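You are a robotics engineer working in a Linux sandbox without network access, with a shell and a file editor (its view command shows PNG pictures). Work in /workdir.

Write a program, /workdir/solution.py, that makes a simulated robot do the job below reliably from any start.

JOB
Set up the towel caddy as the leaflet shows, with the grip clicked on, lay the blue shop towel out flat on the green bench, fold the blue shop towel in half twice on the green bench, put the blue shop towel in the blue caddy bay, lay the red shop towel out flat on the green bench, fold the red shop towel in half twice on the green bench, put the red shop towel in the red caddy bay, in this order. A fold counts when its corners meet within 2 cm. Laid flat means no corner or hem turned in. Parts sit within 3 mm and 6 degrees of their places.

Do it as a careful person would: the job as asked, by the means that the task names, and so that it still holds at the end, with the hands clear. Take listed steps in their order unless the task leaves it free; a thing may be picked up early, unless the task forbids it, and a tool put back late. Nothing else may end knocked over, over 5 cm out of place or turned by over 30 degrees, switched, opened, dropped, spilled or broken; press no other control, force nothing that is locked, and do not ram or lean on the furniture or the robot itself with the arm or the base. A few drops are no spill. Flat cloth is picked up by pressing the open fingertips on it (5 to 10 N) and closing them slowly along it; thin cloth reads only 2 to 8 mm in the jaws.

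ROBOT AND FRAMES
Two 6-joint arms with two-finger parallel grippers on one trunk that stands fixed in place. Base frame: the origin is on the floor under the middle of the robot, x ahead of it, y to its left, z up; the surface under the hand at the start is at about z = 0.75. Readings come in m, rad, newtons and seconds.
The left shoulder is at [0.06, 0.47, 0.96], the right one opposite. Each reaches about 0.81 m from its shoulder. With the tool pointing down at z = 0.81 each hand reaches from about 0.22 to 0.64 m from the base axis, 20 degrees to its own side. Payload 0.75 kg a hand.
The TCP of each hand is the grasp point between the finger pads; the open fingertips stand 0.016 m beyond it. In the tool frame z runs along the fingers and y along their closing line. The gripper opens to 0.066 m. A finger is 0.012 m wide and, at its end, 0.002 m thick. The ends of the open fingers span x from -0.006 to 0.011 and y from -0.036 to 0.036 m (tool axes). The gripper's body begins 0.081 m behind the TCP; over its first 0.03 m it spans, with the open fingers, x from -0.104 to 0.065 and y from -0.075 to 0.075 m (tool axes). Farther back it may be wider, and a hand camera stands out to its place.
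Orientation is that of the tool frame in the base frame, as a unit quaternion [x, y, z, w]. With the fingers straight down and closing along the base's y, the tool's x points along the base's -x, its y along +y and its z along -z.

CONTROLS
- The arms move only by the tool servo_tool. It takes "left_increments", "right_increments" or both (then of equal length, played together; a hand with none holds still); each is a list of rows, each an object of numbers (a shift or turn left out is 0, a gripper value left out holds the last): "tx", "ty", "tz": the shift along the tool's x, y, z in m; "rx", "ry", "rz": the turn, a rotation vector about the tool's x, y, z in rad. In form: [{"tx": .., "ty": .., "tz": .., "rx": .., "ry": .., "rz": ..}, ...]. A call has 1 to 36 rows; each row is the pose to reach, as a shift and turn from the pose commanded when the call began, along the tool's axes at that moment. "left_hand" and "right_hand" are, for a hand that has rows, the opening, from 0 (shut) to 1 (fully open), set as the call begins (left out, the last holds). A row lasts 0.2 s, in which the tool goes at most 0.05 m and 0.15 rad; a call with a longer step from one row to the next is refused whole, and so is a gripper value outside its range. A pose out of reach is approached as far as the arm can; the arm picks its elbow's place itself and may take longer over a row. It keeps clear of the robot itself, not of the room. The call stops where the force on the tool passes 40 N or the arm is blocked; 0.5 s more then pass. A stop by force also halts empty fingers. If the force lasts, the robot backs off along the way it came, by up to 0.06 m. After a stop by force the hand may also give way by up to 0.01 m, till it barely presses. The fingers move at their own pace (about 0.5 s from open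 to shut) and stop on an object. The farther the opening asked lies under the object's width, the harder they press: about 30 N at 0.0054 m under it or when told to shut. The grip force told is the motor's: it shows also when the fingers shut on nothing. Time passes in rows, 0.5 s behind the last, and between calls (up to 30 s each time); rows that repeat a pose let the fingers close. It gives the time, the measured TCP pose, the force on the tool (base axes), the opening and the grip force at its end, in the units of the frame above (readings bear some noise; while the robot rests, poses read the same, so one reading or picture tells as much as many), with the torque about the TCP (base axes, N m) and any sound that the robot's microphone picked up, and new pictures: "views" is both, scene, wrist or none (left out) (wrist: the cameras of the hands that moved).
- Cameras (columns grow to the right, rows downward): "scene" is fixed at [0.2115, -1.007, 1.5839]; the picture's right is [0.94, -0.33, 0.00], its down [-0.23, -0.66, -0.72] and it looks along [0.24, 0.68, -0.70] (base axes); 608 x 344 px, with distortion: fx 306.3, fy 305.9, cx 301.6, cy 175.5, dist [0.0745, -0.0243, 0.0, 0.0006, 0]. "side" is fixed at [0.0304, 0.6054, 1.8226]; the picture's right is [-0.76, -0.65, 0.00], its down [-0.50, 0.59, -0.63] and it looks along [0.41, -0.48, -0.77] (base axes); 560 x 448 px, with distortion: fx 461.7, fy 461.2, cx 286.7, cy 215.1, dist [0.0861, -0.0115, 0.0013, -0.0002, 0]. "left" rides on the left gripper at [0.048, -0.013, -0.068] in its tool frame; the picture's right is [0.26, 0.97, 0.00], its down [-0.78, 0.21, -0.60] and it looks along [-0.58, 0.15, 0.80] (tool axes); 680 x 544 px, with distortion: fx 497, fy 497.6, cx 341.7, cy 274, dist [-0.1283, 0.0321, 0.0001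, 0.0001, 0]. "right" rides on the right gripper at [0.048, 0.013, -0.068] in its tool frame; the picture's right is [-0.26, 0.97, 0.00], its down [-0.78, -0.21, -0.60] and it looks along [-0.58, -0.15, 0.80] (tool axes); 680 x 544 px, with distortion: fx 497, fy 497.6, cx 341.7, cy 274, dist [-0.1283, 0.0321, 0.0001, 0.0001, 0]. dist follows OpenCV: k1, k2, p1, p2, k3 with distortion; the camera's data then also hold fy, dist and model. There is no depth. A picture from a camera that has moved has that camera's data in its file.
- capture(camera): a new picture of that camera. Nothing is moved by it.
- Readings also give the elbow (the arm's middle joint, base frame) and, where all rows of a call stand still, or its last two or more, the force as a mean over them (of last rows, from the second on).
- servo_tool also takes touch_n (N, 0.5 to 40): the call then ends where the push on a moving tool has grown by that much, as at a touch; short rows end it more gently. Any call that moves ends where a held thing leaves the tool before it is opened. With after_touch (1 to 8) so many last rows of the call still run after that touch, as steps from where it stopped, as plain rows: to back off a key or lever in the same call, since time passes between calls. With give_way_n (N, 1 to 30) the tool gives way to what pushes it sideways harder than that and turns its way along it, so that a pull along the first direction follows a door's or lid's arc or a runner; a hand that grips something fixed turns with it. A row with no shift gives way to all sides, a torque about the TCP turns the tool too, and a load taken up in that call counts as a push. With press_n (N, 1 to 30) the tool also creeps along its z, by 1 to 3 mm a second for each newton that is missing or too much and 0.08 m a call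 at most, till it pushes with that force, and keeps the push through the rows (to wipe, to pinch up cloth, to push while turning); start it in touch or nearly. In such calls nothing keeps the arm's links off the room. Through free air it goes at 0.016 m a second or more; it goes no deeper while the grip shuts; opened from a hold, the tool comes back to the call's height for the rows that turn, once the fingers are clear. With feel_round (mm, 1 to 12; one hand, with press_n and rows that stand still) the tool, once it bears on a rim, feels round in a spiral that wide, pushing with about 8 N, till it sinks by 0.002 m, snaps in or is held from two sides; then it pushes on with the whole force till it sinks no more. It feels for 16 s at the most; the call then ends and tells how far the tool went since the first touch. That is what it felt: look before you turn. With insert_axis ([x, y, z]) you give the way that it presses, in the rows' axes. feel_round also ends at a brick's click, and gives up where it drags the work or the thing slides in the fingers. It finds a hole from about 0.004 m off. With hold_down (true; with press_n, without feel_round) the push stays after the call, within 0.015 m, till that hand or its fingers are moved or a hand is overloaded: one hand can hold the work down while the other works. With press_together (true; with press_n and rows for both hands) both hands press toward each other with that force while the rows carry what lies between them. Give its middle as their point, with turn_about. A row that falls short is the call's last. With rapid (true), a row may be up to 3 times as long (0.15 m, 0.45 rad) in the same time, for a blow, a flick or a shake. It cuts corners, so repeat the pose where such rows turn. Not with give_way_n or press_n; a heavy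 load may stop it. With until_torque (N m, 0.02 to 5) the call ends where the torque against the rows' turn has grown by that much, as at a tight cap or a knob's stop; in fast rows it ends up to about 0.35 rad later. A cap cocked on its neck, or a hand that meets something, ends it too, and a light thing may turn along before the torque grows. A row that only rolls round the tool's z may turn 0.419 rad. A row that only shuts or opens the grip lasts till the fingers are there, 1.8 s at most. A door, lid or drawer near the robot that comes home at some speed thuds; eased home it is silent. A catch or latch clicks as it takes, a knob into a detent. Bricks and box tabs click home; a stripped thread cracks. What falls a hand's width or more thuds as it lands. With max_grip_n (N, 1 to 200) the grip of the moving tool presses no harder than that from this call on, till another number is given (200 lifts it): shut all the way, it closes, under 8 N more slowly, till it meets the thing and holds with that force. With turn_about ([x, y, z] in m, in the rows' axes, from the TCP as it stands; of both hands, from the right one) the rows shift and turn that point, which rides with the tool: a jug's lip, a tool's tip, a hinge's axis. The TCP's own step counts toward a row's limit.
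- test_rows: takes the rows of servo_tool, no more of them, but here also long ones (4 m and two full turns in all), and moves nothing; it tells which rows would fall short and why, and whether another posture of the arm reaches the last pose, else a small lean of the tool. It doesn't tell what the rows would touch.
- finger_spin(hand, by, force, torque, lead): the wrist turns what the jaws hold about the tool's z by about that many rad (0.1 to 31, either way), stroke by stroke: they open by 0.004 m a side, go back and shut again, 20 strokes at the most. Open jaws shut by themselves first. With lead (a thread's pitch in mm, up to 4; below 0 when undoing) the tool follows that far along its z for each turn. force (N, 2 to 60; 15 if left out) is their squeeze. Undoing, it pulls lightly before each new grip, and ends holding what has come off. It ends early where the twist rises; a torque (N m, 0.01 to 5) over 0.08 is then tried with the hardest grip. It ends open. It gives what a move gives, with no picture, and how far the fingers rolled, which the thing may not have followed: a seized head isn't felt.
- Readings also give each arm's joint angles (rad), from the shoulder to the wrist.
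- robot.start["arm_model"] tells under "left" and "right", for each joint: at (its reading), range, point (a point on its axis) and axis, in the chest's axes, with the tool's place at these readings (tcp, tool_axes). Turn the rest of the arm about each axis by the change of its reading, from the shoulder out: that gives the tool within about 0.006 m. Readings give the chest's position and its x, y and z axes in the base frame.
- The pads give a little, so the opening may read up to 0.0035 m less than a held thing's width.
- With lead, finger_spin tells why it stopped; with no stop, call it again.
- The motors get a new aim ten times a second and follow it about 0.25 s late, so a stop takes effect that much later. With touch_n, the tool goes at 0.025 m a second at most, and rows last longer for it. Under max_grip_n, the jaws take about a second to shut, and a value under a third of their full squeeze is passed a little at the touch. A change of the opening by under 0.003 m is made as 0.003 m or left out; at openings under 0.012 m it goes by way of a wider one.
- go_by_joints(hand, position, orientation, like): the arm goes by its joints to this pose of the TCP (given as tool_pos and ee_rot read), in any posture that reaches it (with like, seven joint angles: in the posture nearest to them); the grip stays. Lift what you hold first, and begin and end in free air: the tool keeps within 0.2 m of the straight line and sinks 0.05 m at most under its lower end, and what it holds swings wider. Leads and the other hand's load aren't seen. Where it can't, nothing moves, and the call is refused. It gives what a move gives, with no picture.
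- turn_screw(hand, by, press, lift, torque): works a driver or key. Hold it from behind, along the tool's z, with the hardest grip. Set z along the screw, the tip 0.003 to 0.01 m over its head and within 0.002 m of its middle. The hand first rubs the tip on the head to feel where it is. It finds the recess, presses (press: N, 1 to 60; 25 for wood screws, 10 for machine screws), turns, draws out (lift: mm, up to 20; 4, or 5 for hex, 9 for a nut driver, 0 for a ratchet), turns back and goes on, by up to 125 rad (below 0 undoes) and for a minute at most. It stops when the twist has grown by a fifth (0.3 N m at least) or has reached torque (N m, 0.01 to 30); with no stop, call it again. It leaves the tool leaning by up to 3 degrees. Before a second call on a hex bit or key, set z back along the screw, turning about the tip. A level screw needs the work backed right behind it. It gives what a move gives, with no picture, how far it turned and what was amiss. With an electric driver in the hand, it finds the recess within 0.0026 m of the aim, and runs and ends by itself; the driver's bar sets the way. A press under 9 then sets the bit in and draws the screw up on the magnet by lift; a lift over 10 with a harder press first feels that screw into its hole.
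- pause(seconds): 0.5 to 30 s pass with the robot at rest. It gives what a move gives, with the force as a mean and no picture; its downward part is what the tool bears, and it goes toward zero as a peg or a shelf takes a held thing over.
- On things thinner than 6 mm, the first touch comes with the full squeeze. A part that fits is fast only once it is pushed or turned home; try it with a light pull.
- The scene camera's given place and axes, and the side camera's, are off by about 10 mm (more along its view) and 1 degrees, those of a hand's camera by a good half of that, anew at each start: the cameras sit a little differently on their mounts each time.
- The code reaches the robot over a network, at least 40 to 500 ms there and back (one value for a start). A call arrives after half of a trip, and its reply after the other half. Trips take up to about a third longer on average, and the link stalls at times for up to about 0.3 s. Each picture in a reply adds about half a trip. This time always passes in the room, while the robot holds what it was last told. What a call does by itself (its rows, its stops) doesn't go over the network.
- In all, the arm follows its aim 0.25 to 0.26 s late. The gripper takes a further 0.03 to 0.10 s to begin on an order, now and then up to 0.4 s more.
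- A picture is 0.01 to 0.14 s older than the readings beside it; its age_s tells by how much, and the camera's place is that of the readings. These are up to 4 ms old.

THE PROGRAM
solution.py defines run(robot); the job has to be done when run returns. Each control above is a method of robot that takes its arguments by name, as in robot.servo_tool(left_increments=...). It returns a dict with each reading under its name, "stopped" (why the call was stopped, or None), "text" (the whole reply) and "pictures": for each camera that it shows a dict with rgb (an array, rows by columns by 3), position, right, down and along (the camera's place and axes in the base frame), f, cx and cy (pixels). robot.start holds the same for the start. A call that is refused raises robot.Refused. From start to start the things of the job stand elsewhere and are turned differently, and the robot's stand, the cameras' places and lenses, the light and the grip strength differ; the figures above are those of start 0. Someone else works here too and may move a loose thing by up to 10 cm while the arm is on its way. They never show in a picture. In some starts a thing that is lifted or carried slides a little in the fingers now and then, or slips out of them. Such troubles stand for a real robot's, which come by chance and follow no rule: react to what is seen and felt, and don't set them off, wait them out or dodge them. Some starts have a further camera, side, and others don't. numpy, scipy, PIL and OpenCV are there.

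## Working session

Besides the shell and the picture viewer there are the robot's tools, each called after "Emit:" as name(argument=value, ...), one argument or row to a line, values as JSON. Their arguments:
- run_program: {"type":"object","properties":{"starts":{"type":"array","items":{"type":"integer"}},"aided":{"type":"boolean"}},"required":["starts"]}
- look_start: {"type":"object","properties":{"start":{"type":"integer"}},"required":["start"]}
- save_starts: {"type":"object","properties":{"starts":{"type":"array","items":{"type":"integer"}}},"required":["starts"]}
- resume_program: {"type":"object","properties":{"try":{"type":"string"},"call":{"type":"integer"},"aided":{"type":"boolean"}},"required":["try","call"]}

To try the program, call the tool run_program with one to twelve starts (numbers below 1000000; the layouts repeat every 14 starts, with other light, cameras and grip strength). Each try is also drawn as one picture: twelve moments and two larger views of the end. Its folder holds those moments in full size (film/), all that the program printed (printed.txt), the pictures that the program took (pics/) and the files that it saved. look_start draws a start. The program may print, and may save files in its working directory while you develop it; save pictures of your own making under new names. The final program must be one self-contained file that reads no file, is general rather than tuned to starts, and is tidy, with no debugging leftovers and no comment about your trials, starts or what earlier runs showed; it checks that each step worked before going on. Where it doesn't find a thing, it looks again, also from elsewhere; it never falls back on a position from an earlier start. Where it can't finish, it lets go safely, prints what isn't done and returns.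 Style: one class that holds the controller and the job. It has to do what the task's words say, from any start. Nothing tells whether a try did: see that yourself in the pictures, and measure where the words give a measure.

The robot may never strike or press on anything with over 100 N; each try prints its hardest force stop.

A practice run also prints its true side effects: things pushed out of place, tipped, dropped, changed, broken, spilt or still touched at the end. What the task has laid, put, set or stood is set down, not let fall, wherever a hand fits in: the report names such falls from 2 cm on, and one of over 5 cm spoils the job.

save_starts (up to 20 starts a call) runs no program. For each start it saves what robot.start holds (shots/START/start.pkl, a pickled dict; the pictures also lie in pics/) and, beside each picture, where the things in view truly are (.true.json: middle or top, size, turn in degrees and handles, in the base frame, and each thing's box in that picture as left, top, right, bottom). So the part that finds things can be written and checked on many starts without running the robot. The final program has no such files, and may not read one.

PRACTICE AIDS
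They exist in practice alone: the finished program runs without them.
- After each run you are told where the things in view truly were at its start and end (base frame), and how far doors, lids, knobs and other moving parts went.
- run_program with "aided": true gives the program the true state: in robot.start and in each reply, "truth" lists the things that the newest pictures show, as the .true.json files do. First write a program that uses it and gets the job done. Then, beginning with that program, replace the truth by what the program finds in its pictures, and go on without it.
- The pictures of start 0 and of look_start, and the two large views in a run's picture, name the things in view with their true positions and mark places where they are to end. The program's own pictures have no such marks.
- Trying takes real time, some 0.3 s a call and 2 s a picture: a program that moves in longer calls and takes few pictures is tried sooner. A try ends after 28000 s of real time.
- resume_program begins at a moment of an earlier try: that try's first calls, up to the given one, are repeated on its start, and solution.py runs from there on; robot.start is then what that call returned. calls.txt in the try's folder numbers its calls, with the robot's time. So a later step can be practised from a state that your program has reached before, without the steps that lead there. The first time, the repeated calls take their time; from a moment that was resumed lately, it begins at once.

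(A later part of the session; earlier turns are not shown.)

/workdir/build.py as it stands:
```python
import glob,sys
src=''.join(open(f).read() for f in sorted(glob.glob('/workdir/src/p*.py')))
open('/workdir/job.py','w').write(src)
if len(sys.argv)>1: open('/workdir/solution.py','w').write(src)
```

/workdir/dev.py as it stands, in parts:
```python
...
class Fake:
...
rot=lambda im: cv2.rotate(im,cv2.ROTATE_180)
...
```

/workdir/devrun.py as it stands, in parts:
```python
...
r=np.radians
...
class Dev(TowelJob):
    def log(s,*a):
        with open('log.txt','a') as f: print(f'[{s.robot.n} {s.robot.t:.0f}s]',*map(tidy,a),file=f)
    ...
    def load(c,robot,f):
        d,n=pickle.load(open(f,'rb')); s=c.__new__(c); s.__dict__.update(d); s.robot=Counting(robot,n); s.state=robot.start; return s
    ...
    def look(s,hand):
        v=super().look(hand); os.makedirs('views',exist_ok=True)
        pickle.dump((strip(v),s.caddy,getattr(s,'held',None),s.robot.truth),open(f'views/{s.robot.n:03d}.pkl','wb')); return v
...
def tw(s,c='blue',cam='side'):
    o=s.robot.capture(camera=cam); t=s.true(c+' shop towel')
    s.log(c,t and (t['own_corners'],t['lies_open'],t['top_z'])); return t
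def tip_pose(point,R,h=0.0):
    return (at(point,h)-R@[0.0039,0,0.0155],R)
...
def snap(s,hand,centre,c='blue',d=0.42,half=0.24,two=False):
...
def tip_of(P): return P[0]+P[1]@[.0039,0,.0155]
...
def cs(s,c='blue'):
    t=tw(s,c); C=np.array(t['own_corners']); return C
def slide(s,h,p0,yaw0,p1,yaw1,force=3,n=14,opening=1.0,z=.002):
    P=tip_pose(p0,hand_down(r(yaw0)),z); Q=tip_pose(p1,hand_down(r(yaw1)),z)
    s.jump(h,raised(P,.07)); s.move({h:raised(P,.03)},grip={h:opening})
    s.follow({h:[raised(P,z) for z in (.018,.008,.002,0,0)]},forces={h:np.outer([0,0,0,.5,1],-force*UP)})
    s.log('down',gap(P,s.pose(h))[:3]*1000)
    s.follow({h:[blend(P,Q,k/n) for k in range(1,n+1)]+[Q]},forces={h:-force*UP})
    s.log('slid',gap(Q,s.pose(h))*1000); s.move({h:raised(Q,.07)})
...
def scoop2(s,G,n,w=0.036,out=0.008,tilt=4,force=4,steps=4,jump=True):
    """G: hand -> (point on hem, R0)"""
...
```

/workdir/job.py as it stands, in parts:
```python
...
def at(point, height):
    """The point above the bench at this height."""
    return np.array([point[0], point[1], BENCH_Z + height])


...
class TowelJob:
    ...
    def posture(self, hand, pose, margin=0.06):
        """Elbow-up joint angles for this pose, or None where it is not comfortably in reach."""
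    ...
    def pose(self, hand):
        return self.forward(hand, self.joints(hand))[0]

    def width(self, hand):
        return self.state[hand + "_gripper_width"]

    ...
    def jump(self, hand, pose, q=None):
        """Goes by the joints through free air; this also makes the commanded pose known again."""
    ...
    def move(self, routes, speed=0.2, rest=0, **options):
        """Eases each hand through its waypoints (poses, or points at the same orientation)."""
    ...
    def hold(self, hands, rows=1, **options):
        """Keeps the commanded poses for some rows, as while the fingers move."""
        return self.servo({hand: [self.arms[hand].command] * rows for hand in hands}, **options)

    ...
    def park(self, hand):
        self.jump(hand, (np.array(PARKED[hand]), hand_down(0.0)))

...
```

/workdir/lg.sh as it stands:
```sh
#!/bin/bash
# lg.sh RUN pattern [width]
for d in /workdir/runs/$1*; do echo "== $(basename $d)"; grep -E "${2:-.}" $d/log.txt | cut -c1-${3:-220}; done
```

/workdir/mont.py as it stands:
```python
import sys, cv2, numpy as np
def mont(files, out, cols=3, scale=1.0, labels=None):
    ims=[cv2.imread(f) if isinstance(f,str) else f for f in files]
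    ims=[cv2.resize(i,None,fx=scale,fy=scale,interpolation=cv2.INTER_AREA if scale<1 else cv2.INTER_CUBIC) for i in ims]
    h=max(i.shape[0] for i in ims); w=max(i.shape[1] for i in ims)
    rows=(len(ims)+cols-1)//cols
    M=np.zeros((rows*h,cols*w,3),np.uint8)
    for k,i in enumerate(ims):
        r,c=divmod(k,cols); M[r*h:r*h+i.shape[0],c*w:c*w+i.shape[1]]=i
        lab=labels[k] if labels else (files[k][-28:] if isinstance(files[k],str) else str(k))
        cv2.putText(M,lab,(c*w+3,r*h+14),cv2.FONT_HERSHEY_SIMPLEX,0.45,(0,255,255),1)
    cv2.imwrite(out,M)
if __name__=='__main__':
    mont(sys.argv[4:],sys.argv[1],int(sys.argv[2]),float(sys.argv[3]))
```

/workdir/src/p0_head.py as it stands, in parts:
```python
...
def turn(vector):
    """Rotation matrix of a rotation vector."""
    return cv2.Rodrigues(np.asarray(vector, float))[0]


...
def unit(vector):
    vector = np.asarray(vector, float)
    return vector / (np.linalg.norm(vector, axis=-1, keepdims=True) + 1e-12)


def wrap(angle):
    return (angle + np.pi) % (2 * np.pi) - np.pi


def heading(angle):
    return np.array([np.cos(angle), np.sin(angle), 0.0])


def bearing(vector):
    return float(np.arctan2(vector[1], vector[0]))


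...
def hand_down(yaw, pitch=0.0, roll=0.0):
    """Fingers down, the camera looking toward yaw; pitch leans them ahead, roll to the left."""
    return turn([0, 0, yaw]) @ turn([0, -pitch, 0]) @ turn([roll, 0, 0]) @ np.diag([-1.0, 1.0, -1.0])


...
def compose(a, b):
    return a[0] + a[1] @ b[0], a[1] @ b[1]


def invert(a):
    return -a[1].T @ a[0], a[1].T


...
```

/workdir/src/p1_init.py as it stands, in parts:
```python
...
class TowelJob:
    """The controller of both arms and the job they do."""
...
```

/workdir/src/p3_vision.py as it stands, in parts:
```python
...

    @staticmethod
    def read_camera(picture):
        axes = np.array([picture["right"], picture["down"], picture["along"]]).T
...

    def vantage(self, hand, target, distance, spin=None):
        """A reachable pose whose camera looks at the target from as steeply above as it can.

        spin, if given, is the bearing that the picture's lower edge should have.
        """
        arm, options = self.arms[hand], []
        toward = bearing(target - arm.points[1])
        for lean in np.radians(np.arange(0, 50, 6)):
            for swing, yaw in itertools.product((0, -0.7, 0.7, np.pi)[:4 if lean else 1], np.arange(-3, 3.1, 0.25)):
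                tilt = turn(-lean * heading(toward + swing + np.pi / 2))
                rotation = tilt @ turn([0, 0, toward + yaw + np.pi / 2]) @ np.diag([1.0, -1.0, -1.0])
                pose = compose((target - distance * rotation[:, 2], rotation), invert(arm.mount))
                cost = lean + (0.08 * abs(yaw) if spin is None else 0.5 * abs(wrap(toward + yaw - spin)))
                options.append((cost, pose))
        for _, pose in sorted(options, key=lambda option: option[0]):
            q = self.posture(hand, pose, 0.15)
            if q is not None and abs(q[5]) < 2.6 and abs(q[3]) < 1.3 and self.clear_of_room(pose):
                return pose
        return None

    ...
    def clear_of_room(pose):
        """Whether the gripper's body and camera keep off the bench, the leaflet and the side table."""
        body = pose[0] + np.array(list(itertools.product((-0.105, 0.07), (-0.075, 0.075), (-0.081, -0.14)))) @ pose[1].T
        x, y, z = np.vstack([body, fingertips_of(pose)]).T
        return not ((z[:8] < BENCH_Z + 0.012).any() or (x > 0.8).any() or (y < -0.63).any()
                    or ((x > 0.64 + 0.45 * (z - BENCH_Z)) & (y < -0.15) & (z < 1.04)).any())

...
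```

View /workdir/v/a.png

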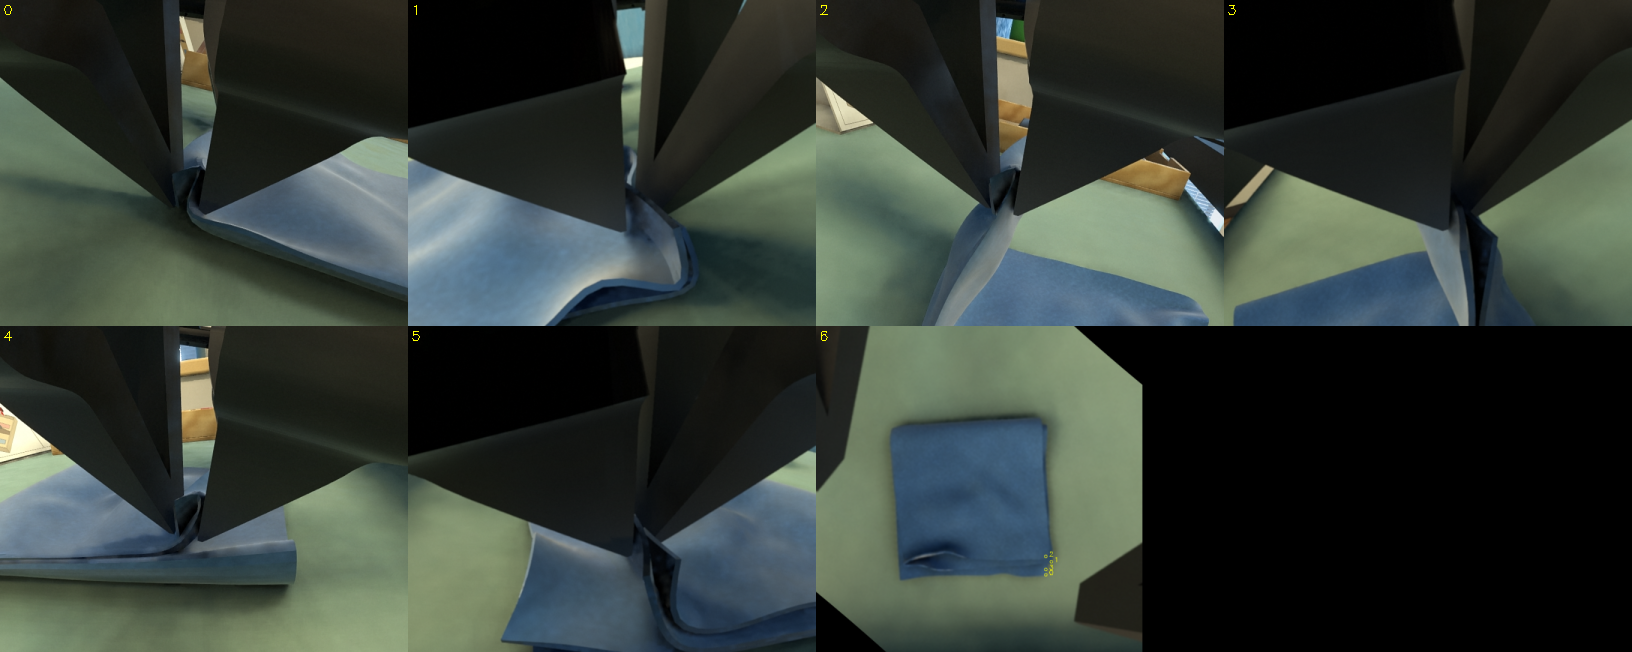

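```bash
cd /workdir
cat > solution.py <<'EOF'
import sys; sys.path.insert(0,'/workdir')
from devrun import *
@guarded
def run(robot):
    s=Dev.load(robot,'/workdir/runs/029_start0/fold2.pkl'); h='right'
    slide(s,h,[.33,0.005],45,[.33,-.0],-47,n=14); C=cs(s)
    snap(s,'right',[.33,0.0],half=.15,d=.3)
    ys=C[:,1].max()-.142; xm=C[:,0].mean()+.064*np.sign(.33-C[:,0].mean()); s.log(xm,ys)
    P=scoop2(s,{h:(np.array([xm,ys,0]),hand_down(0))},Y,w=.042,tilt=6)[h]; s.look(h)
    T=tip_of(P); R=hand_down(0)
    s.move({h:[tip_pose(T+Y*.015,R,.04),tip_pose(T+Y*.05,R,.10),tip_pose(T+Y*.08,R,.16)]},speed=.1); s.log(s.width(h)); tw(s); s.look(h)
    s.jump('left',(np.array([.47,.19,.87]),hand_down(r(-135),r(40)))); s.look('left'); s.park('left')
    s.move({h:[tip_pose(T+Y*.07,R,.13),tip_pose(T+Y*.03,R,.09),tip_pose(T-Y*.02,R,.05),tip_pose(T-Y*.06,R,.02),tip_pose(T-Y*.08,R,.008)]},speed=.1); tw(s); s.look(h)
    s.hold([h],2,grip={h:.6}); s.move({h:s.pose(h)[0]+[0,0,.1]}); s.hold([h],1,grip={h:1})
    snap(s,'right',[.33,-0.07],half=.15,d=.3); s.park('right')
EOF
```

```text
(no output)
```

Emit:
resume_program(
  try="029_start0",
  call=136,
  aided=true,
)

```text
start 0: the program ran to its end; ended at 291 s after 32 calls; force stops 0; side effects: none; picture: runs/030_start0/film.png
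truly, at the start (base frame, m): towel caddy middle [0.417, -0.388, 0.772], turned -86.0 degrees; caddy divider middle [0.607, -0.374, 0.792], turned -86.0 degrees; blue name clip middle [0.28, -0.398, 0.776], turned -86.0 degrees; red name clip middle [0.375, -0.391, 0.776], turned -86.0 degrees; divider grip middle [0.467, -0.384, 0.769], turned -86.0 degrees; blue shop towel middle [0.297, 0.231, 0.768], its own corners [[0.32, 0.31, 0.751], [0.263, 0.245, 0.751], [0.245, 0.111, 0.751], [0.38, 0.222, 0.751]], 24% lying open; green bench top [0.52, -0.05, 0.75], turned -90.0 degrees; blue caddy bay top [0.318, -0.395, 0.756], turned -86.0 degrees; red shop towel middle [0.499, 0.257, 0.767], its own corners [[0.396, 0.22, 0.752], [0.456, 0.223, 0.751], [0.594, 0.3, 0.751], [0.478, 0.359, 0.751]], 28% lying open; red caddy bay top [0.511, -0.381, 0.756], turned -86.0 degrees
truly, at the end (base frame, m): towel caddy middle [0.417, -0.388, 0.772], turned -86.0 degrees; caddy divider middle [0.607, -0.374, 0.792], turned -86.0 degrees; blue name clip middle [0.28, -0.398, 0.776], turned -86.0 degrees; red name clip middle [0.375, -0.391, 0.776], turned -86.0 degrees; divider grip middle [0.467, -0.384, 0.769], turned -86.0 degrees; blue shop towel middle [0.33, -0.071, 0.755], its own corners [[0.26, -0.001, 0.752], [0.26, -0.01, 0.756], [0.258, -0.025, 0.762], [0.268, -0.007, 0.751]], 25% lying open; green bench top [0.52, -0.05, 0.75], turned -90.0 degrees; blue caddy bay top [0.318, -0.395, 0.756], turned -86.0 degrees; red shop towel middle [0.499, 0.257, 0.767], its own corners [[0.396, 0.22, 0.752], [0.456, 0.223, 0.751], [0.594, 0.3, 0.751], [0.478, 0.359, 0.751]], 28% lying open; red caddy bay top [0.511, -0.381, 0.756], turned -86.0 degrees; mug middle [0.39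, -0.77, 0.972], turned -120.0 degrees; mug middle [0.57, -0.75, 0.972], turned -160.0 degrees
```

```bash
cd /workdir; ./lg.sh 030 . 200; cat > sw.py <<'EOF'
from dev import *
d=glob.glob(f'runs/{sys.argv[1]}*')[0]
fs=[f for f in sorted(glob.glob(d+'/pics/*.png')) if ('left' in f or 'right' in f) and '000_' not in f]
fs=eval('fs['+sys.argv[4]+']') if len(sys.argv)>4 else fs
os_=sorted(glob.glob(d+'/o_*.png'))
ims=[rot(cv2.imread(f)) for f in fs]+[cv2.resize(cv2.imread(f),(544,544)) for f in os_]
ims=[cv2.copyMakeBorder(i,0,0,0,680-i.shape[1],0) for i in ims]
mont(ims,'v/a.png',int(sys.argv[2]),float(sys.argv[3]),[os.path.basename(f)[:-4] for f in fs+os_])
EOF
python3 sw.py 030 3 .65 2:-1
```

```text
== 030_start0
[139 245s] down [0.144, -0.571, 0.803]
[140 248s] slid [-0.811, 0.427, 1.1, -0.654, 1.1, 2.6]
[142 250s] blue [[[0.264, 0.071, 0.751], [0.259, 0.06, 0.756], [0.264, 0.055, 0.762], [0.265, 0.066, 0.751]], 0.26, 0.775]
[144 252s] blue [[0.264, 0.071, 0.751], [0.259, 0.06, 0.756], [0.264, 0.055, 0.762], [0.265, 0.066, 0.751]] 0.26 0.775
[144 252s] 0.327 -0.071
[147 258s] pressed [[-0.229, -0.705, 0.084]]
[148 260s] MISS None {'right': [0.0, -7.0, 0.0]}
[152 266s] shut [[[1.7, -0.283, 1.9], 0.0033]]
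[154 269s] 0.0032
[155 269s] blue [[[0.266, 0.054, 0.79], [0.27, 0.061, 0.802], [0.261, 0.072, 0.825], [0.273, 0.036, 0.788]], 0.09, 0.932]
[161 280s] blue [[[0.259, -0.003, 0.752], [0.26, -0.012, 0.756], [0.258, -0.03, 0.768], [0.267, -0.009, 0.751]], 0.23, 0.78]
[167 288s] blue [[0.26, -0.001, 0.752], [0.26, -0.01, 0.756], [0.258, -0.025, 0.762], [0.268, -0.007, 0.751]] 0.25 0.773
```

View /workdir/v/a.png

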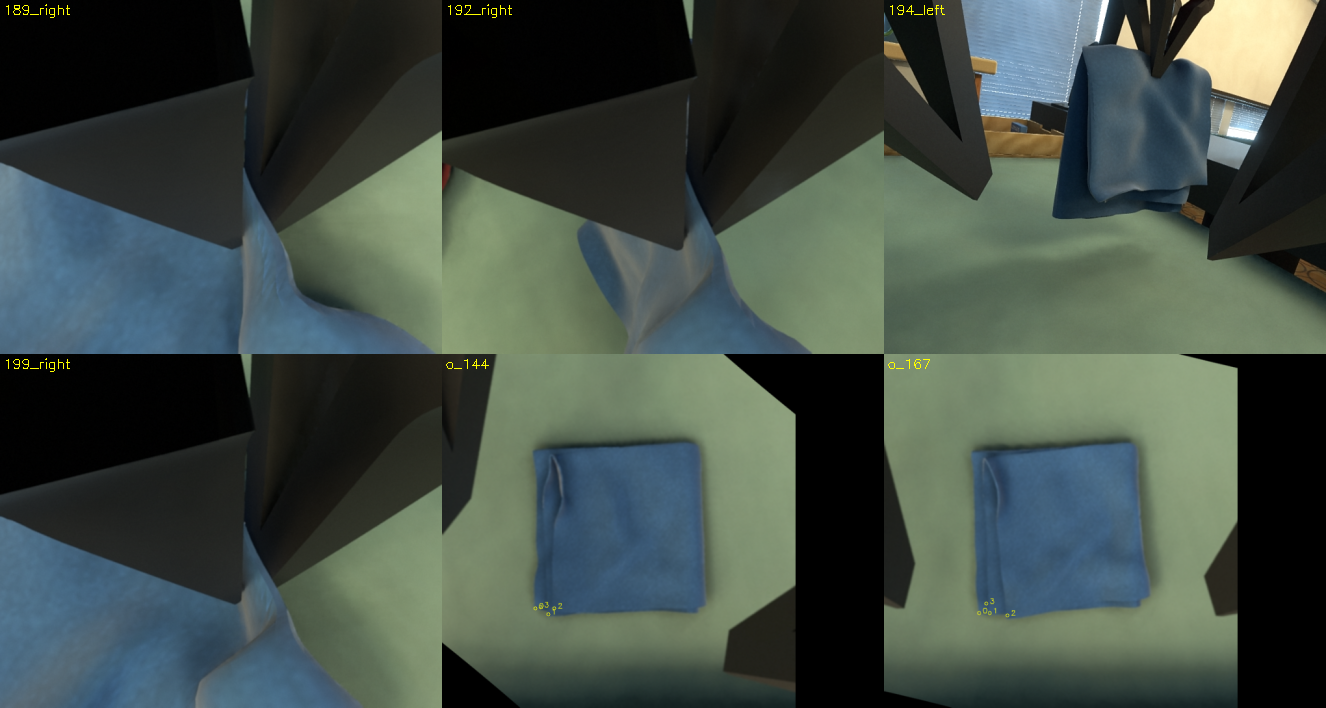

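```bash
cd /workdir
python3 - <<'EOF'
p='src/p3_vision.py'; s=open(p).read()
old=s[s.index('    def vantage('):s.index('    @staticmethod\n    def clear_of_room')]
s=s.replace(old,'''    def vantage(self, hand, target, distance, slant, spin):
        """A reachable pose whose camera looks at the target, or None.

        slant is the camera's wished offset from above the target, as a share of its height, and spin its
        wished turn; both count from the arm's own direction.
        """
        arm, options = self.arms[hand], []
        toward = bearing(target - arm.points[1])
        for back, yaw in itertools.product(np.arange(0, 1.2, 0.1), np.arange(-3, 3.1, 0.25)):
            along = unit(turn([0, 0, toward]) @ [back - slant[0], -slant[1], -1])
            right = unit(np.cross(heading(toward + yaw), along))
            rotation = np.array([right, np.cross(along, right), along]).T
            options.append((back + 0.25 * abs(yaw - spin),
                            compose((target - distance * along, rotation), invert(arm.mount))))
        for _, pose in sorted(options, key=lambda option: option[0]):
            q = self.posture(hand, pose, 0.15)
            if q is not None and abs(q[5]) < 2.6 and abs(q[3]) < 1.3 and self.clear_of_room(pose):
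                return pose
        return None

''')
open(p,'w').write(s)
EOF
python3 build.py; cat > t14.py <<'EOF'
from dev import *
s=TowelJob(Fake(0))
for hand,c in (('left',(.3,.23)),('left',(.5,.26)),('left',(.41,-.02)),('right',(.41,-.02)),('right',(.31,-.39)),('right',(.51,-.39))):
    print(hand,c)
    for d,slant,spin in ((.44,(0,0),0),(.44,(0,0),1.5),(.44,(0,0),-1.5),(.44,(0,0),3),(.36,(.35,0),0),(.36,(.35,0),3),(.36,(-.2,.33),0),(.36,(-.2,-.33),0),(.36,(-.2,.33),-1),(.36,(-.2,-.33),1)):
        t=time.time(); P=s.vantage(hand,at(c,0),d,slant,spin)
        if P is None: print('   none'); continue
        cam=compose(P,s.arms[hand].mount); o=cam[0]-at(c,0); tw=bearing(at(c,0)-s.arms[hand].points[1])
        print('   ',d,slant,spin,'slant',(turn([0,0,-tw])@o/o[2]*100)[:2],'spin',round(wrap(bearing(cam[1][:,1])-tw),1),'tcp',P[0]*100,s.posture(hand,P),round(time.time()-t,2))
EOF
python3 t14.py
```

```text
left (0.3, 0.23)
    0.44 (0, 0) 0 slant [-30.  -0.] spin 0.0 tcp [ 22.7  30.3 109.1] [ 0.8 -0.2  1.7  0.   2.  -0.3] 0.04
    0.44 (0, 0) 1.5 slant [0. 0.] spin 1.5 tcp [ 29.9  22.9 110.6] [0.5 0.  1.5 0.6 1.8 1. ] 0.02
    0.44 (0, 0) -1.5 slant [0. 0.] spin -1.5 tcp [ 30.1  23.1 110.6] [ 1.1  0.   1.5 -0.6  1.8 -1.5] 0.02
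    0.44 (0, 0) 3 slant [0. 0.] spin 2.8 tcp [ 30.1  22.9 110.6] [ 0.6 -0.4  2.   0.4  1.1  2.2] 0.02
    0.36 (0.35, 0) 0 slant [35.  0.] spin -1.5 tcp [ 36.5  16.7 101.1] [ 1.   0.5  1.1 -0.6  1.9 -1.7] 0.04
    0.36 (0.35, 0) 3 slant [35.  0.] spin 2.7 tcp [ 36.5  16.4 101. ] [0.7 0.1 1.7 0.3 1.2 2.3] 0.02
    0.36 (-0.2, 0.33) 0 slant [-20.  33.] spin 0.1 tcp [ 32.3  32.7 100.8] [ 0.4  0.2  1.6  0.1  1.9 -0.7] 0.02
    0.36 (-0.2, -0.33) 0 slant [-20. -33.] spin -0.1 tcp [ 20.2  20.7 100.7] [ 1.1  0.2  1.6 -0.1  1.9  0.2] 0.02
    0.36 (-0.2, 0.33) -1 slant [-20.  33.] spin -1.0 tcp [ 32.4  32.8 100.7] [ 0.7 -0.1  1.9 -0.2  1.5 -1.4] 0.02
    0.36 (-0.2, -0.33) 1 slant [-20. -33.] spin 1.0 tcp [ 20.2  20.6 100.7] [ 0.9 -0.1  1.9  0.2  1.5  0.8] 0.02
left (0.5, 0.26)
    0.44 (0, 0) 0 slant [-40.  -0.] spin 0.0 tcp [ 37.9  31.7 108. ] [ 0.4  0.2  1.3  0.   1.9 -0.3] 0.02
    0.44 (0, 0) 1.5 slant [0. 0.] spin 1.8 tcp [ 50.   25.9 110.6] [0.2 0.5 0.9 0.7 1.8 1.4] 0.02
    0.44 (0, 0) -1.5 slant [-0. -0.] spin -1.8 tcp [ 50.1  26.1 110.6] [ 0.7  0.5  0.9 -0.7  1.8 -1.9] 0.02
    0.44 (0, 0) 3 slant [-0. -0.] spin 2.8 tcp [ 50.1  25.9 110.6] [0.3 0.1 1.5 0.3 1.1 2.3] 0.02
    0.36 (0.35, 0) 0 slant [-25.  -0.] spin 0.0 tcp [ 43.8  28.9 101.8] [ 0.4  0.5  1.1  0.   2.  -0.3] 0.02
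    0.36 (0.35, 0) 3 slant [25. -0.] spin 2.7 tcp [ 56.1  23.  101.8] [0.4 0.5 1.1 0.3 1.3 2.4] 0.02
    0.36 (-0.2, 0.33) 0 slant [-30.  33.] spin 0.1 tcp [ 46.6  36.8 100.2] [ 0.2  0.5  1.1  0.2  2.  -0.6] 0.02
    0.36 (-0.2, -0.33) 0 slant [-30. -33.] spin -0.1 tcp [ 39.5  21.8 100.2] [ 0.7  0.5  1.1 -0.2  2.   0. ] 0.02
    0.36 (-0.2, 0.33) -1 slant [-20.  33.] spin -1.0 tcp [ 49.   36.  100.7] [ 0.4  0.4  1.2 -0.2  1.7 -1.4] 0.02
    0.36 (-0.2, -0.33) 1 slant [-20. -33.] spin 1.0 tcp [ 41.6  20.5 100.7] [0.5 0.4 1.2 0.2 1.7 0.8] 0.02
left (0.41, -0.02)
    0.44 (0, 0) 0 slant [-50.  -0.] spin 0.0 tcp [ 31.7  11.1 106.8] [ 1.   0.4  0.9  0.   1.9 -0.3] 0.02
    0.44 (0, 0) 1.5 slant [-20.   0.] spin 1.7 tcp [ 36.9   3.6 109.9] [0.7 0.5 0.8 0.7 1.6 1.3] 0.02
    0.44 (0, 0) -1.5 slant [-20.   0.] spin -1.7 tcp [ 37.1   3.8 109.9] [ 1.2  0.5  0.8 -0.7  1.6 -1.8] 0.02
    0.44 (0, 0) 3 slant [-10.  -0.] spin 2.7 tcp [ 39.    0.8 110.5] [0.8 0.3 1.2 0.4 1.  2.3] 0.02
    0.36 (0.35, 0) 0 slant [-45.  -0.] spin 0.0 tcp [ 34.3   7.3 100.1] [ 1.   0.7  0.8  0.   1.9 -0.3] 0.02
    0.36 (0.35, 0) 3 slant [5. 0.] spin 2.7 tcp [ 41.8  -3.3 102.6] [0.9 0.6 0.9 0.3 1.1 2.3] 0.02
    0.36 (-0.2, 0.33) 0 slant [-50.  33.] spin 0.1 tcp [40.4 12.3 98.6] [ 0.7  0.7  0.8  0.3  1.9 -0.5] 0.02
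    0.36 (-0.2, -0.33) 0 slant [-50. -33.] spin -0.1 tcp [27.7  3.2 98.6] [ 1.2  0.7  0.8 -0.3  1.9 -0. ] 0.02
    0.36 (-0.2, 0.33) -1 slant [-20.  33.] spin -1.6 tcp [ 45.    7.2 100.7] [ 0.9  0.6  0.9 -0.3  1.5 -1.8] 0.02
    0.36 (-0.2, -0.33) 1 slant [-20. -33.] spin 1.6 tcp [ 31.   -2.8 100.7] [1.  0.6 0.9 0.3 1.5 1.3] 0.02
right (0.41, -0.02)
    0.44 (0, 0) 0 slant [-50.   0.] spin 0.0 tcp [ 31.2 -14.6 106.8] [ 0.9  0.3  1.1 -0.   1.9 -0.3] 0.02
    0.44 (0, 0) 1.5 slant [-20.   0.] spin 1.5 tcp [ 36.8  -7.5 109.9] [ 1.2  0.5  0.8 -0.7  1.8 -1.6] 0.02
    0.44 (0, 0) -1.5 slant [-20.   0.] spin -1.5 tcp [ 36.6  -7.5 109.9] [0.7 0.5 0.8 0.7 1.8 1.1] 0.02
    0.44 (0, 0) 3 slant [-10.   0.] spin 2.5 tcp [ 38.9  -4.7 110.4] [ 1.1  0.2  1.3 -0.5  1.1 -2.5] 0.02
    0.36 (0.35, 0) 0 slant [-45.  -0.] spin 0.0 tcp [ 34.  -11.  100.1] [ 0.9  0.5  1.  -0.   1.8 -0.3] 0.02
    0.36 (0.35, 0) 3 slant [5. 0.] spin 2.5 tcp [ 41.9  -0.9 102.5] [ 1.1  0.5  1.  -0.5  1.2 -2.5] 0.02
    0.36 (-0.2, 0.33) 0 slant [-40.  33.] spin -0.2 tcp [28.6 -4.8 99.5] [ 1.1  0.7  0.8 -0.1  2.   0.2] 0.02
    0.36 (-0.2, -0.33) 0 slant [-40. -33.] spin 0.2 tcp [ 41.4 -14.7  99.5] [ 0.7  0.7  0.8  0.1  2.  -0.7] 0.02
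    0.36 (-0.2, 0.33) -1 slant [-20.  33.] spin -1.3 tcp [ 31.1  -0.9 100.7] [1.  0.6 0.9 0.3 1.7 1.1] 0.02
    0.36 (-0.2, -0.33) 1 slant [-20. -33.] spin 1.3 tcp [ 44.6 -11.3 100.7] [ 0.9  0.6  0.9 -0.3  1.7 -1.6] 0.02
right (0.31, -0.39)
    0.44 (0, 0) 0 slant [-30.  -0.] spin 0.0 tcp [ 21.2 -42.2 109.1] [ 0.3 -0.4  1.9 -0.   2.  -0.3] 0.03
    0.44 (0, 0) 1.5 slant [0. 0.] spin 1.5 tcp [ 31.  -39.  110.6] [ 0.7 -0.2  1.8 -0.6  1.9 -1.4] 0.02
    0.44 (0, 0) -1.5 slant [0. 0.] spin -1.5 tcp [ 30.9 -39.  110.6] [-0.1 -0.2  1.8  0.6  1.9  0.9] 0.02
    0.44 (0, 0) 3 slant [0. 0.] spin 2.5 tcp [ 31.1 -39.  110.6] [ 0.7 -0.6  2.1 -0.6  1.3 -2.3] 0.02
    0.36 (0.35, 0) 0 slant [5. 0.] spin 0.0 tcp [ 32.3 -38.6 102.5] [ 0.3  0.2  1.6 -0.   2.  -0.3] 0.04
    0.36 (0.35, 0) 3 slant [35.  0.] spin 2.4 tcp [ 39.7 -36.2 101. ] [ 0.5 -0.1  1.9 -0.4  1.3 -2.5] 0.02
    0.36 (-0.2, 0.33) 0 slant [-20.  33.] spin 0.1 tcp [ 23.5 -32.5 100.7] [ 0.8 -0.1  1.9 -0.1  1.8  0.3] 0.02
    0.36 (-0.2, -0.33) 0 slant [-20. -33.] spin -0.1 tcp [ 28.6 -48.7 100.7] [-0.1 -0.1  1.9  0.1  1.8 -0.8] 0.02
    0.36 (-0.2, 0.33) -1 slant [-20.  33.] spin -1.0 tcp [ 23.4 -32.5 100.7] [ 0.5 -0.4  2.1  0.2  1.5  0.9] 0.02
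    0.36 (-0.2, -0.33) 1 slant [-20. -33.] spin 1.0 tcp [ 28.7 -48.7 100.7] [ 0.1 -0.4  2.1 -0.2  1.5 -1.4] 0.02
right (0.51, -0.39)
    0.44 (0, 0) 0 slant [-30.  -0.] spin -0.3 tcp [ 40.9 -40.8 109.1] [ 0.1  0.2  1.2  0.1  2.  -0.1] 0.03
    0.44 (0, 0) 1.5 slant [0. 0.] spin 1.5 tcp [ 51.  -39.1 110.6] [ 0.4  0.5  0.9 -0.7  1.9 -1.7] 0.02
    0.44 (0, 0) -1.5 slant [0. 0.] spin -1.5 tcp [ 51.  -39.  110.6] [-0.1  0.5  0.9  0.6  1.9  1.2] 0.02
    0.44 (0, 0) 3 slant [0. 0.] spin 2.5 tcp [ 51.1 -39.  110.6] [ 0.4  0.   1.5 -0.5  1.2 -2.5] 0.02
    0.36 (0.35, 0) 0 slant [25. -0.] spin -2.0 tcp [ 57.6 -37.8 101.8] [-0.   0.6  0.9  0.6  1.7  1.7] 0.03
    0.36 (0.35, 0) 3 slant [25. -0.] spin 2.5 tcp [ 57.6 -37.8 101.7] [ 0.3  0.4  1.2 -0.4  1.3 -2.6] 0.02
    0.36 (-0.2, 0.33) 0 slant [-20.  33.] spin -0.2 tcp [ 44.4 -31.6 100.7] [ 0.4  0.5  1.1 -0.1  2.   0.3] 0.02
    0.36 (-0.2, -0.33) 0 slant [-20. -33.] spin 0.2 tcp [ 47.4 -48.3 100.7] [-0.1  0.5  1.1  0.   2.  -0.8] 0.02
    0.36 (-0.2, 0.33) -1 slant [-20.  33.] spin -1.0 tcp [ 44.4 -31.5 100.7] [0.3 0.3 1.4 0.2 1.6 0.8] 0.02
    0.36 (-0.2, -0.33) 1 slant [-20. -33.] spin 1.0 tcp [ 47.4 -48.3 100.7] [ 0.1  0.3  1.4 -0.2  1.6 -1.3] 0.02
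```

```bash
cd /workdir && ls && wc -l src/*.py
```

```text
__pycache__
base.py
build.py
cal.pkl
cal2.pkl
dev.py
devrun.py
dry.py
fits.pkl
job.py
lg.sh
mont.py
pics
pri.pkl
runs
sh.py
shots
so.py
solution.py
src
start0
sw.py
t1.py
t10.py
t11.py
t12.py
t13.py
t14.py
t2.py
t3.py
t4.py
t5.py
t6.py
t7.py
t8.py
t9.py
v
vis.py
  151 src/p0_head.py
   75 src/p1_init.py
  184 src/p2_motion.py
  200 src/p3_vision.py
  114 src/p4_calib.py
  274 src/p5_caddy.py
  998 total
```

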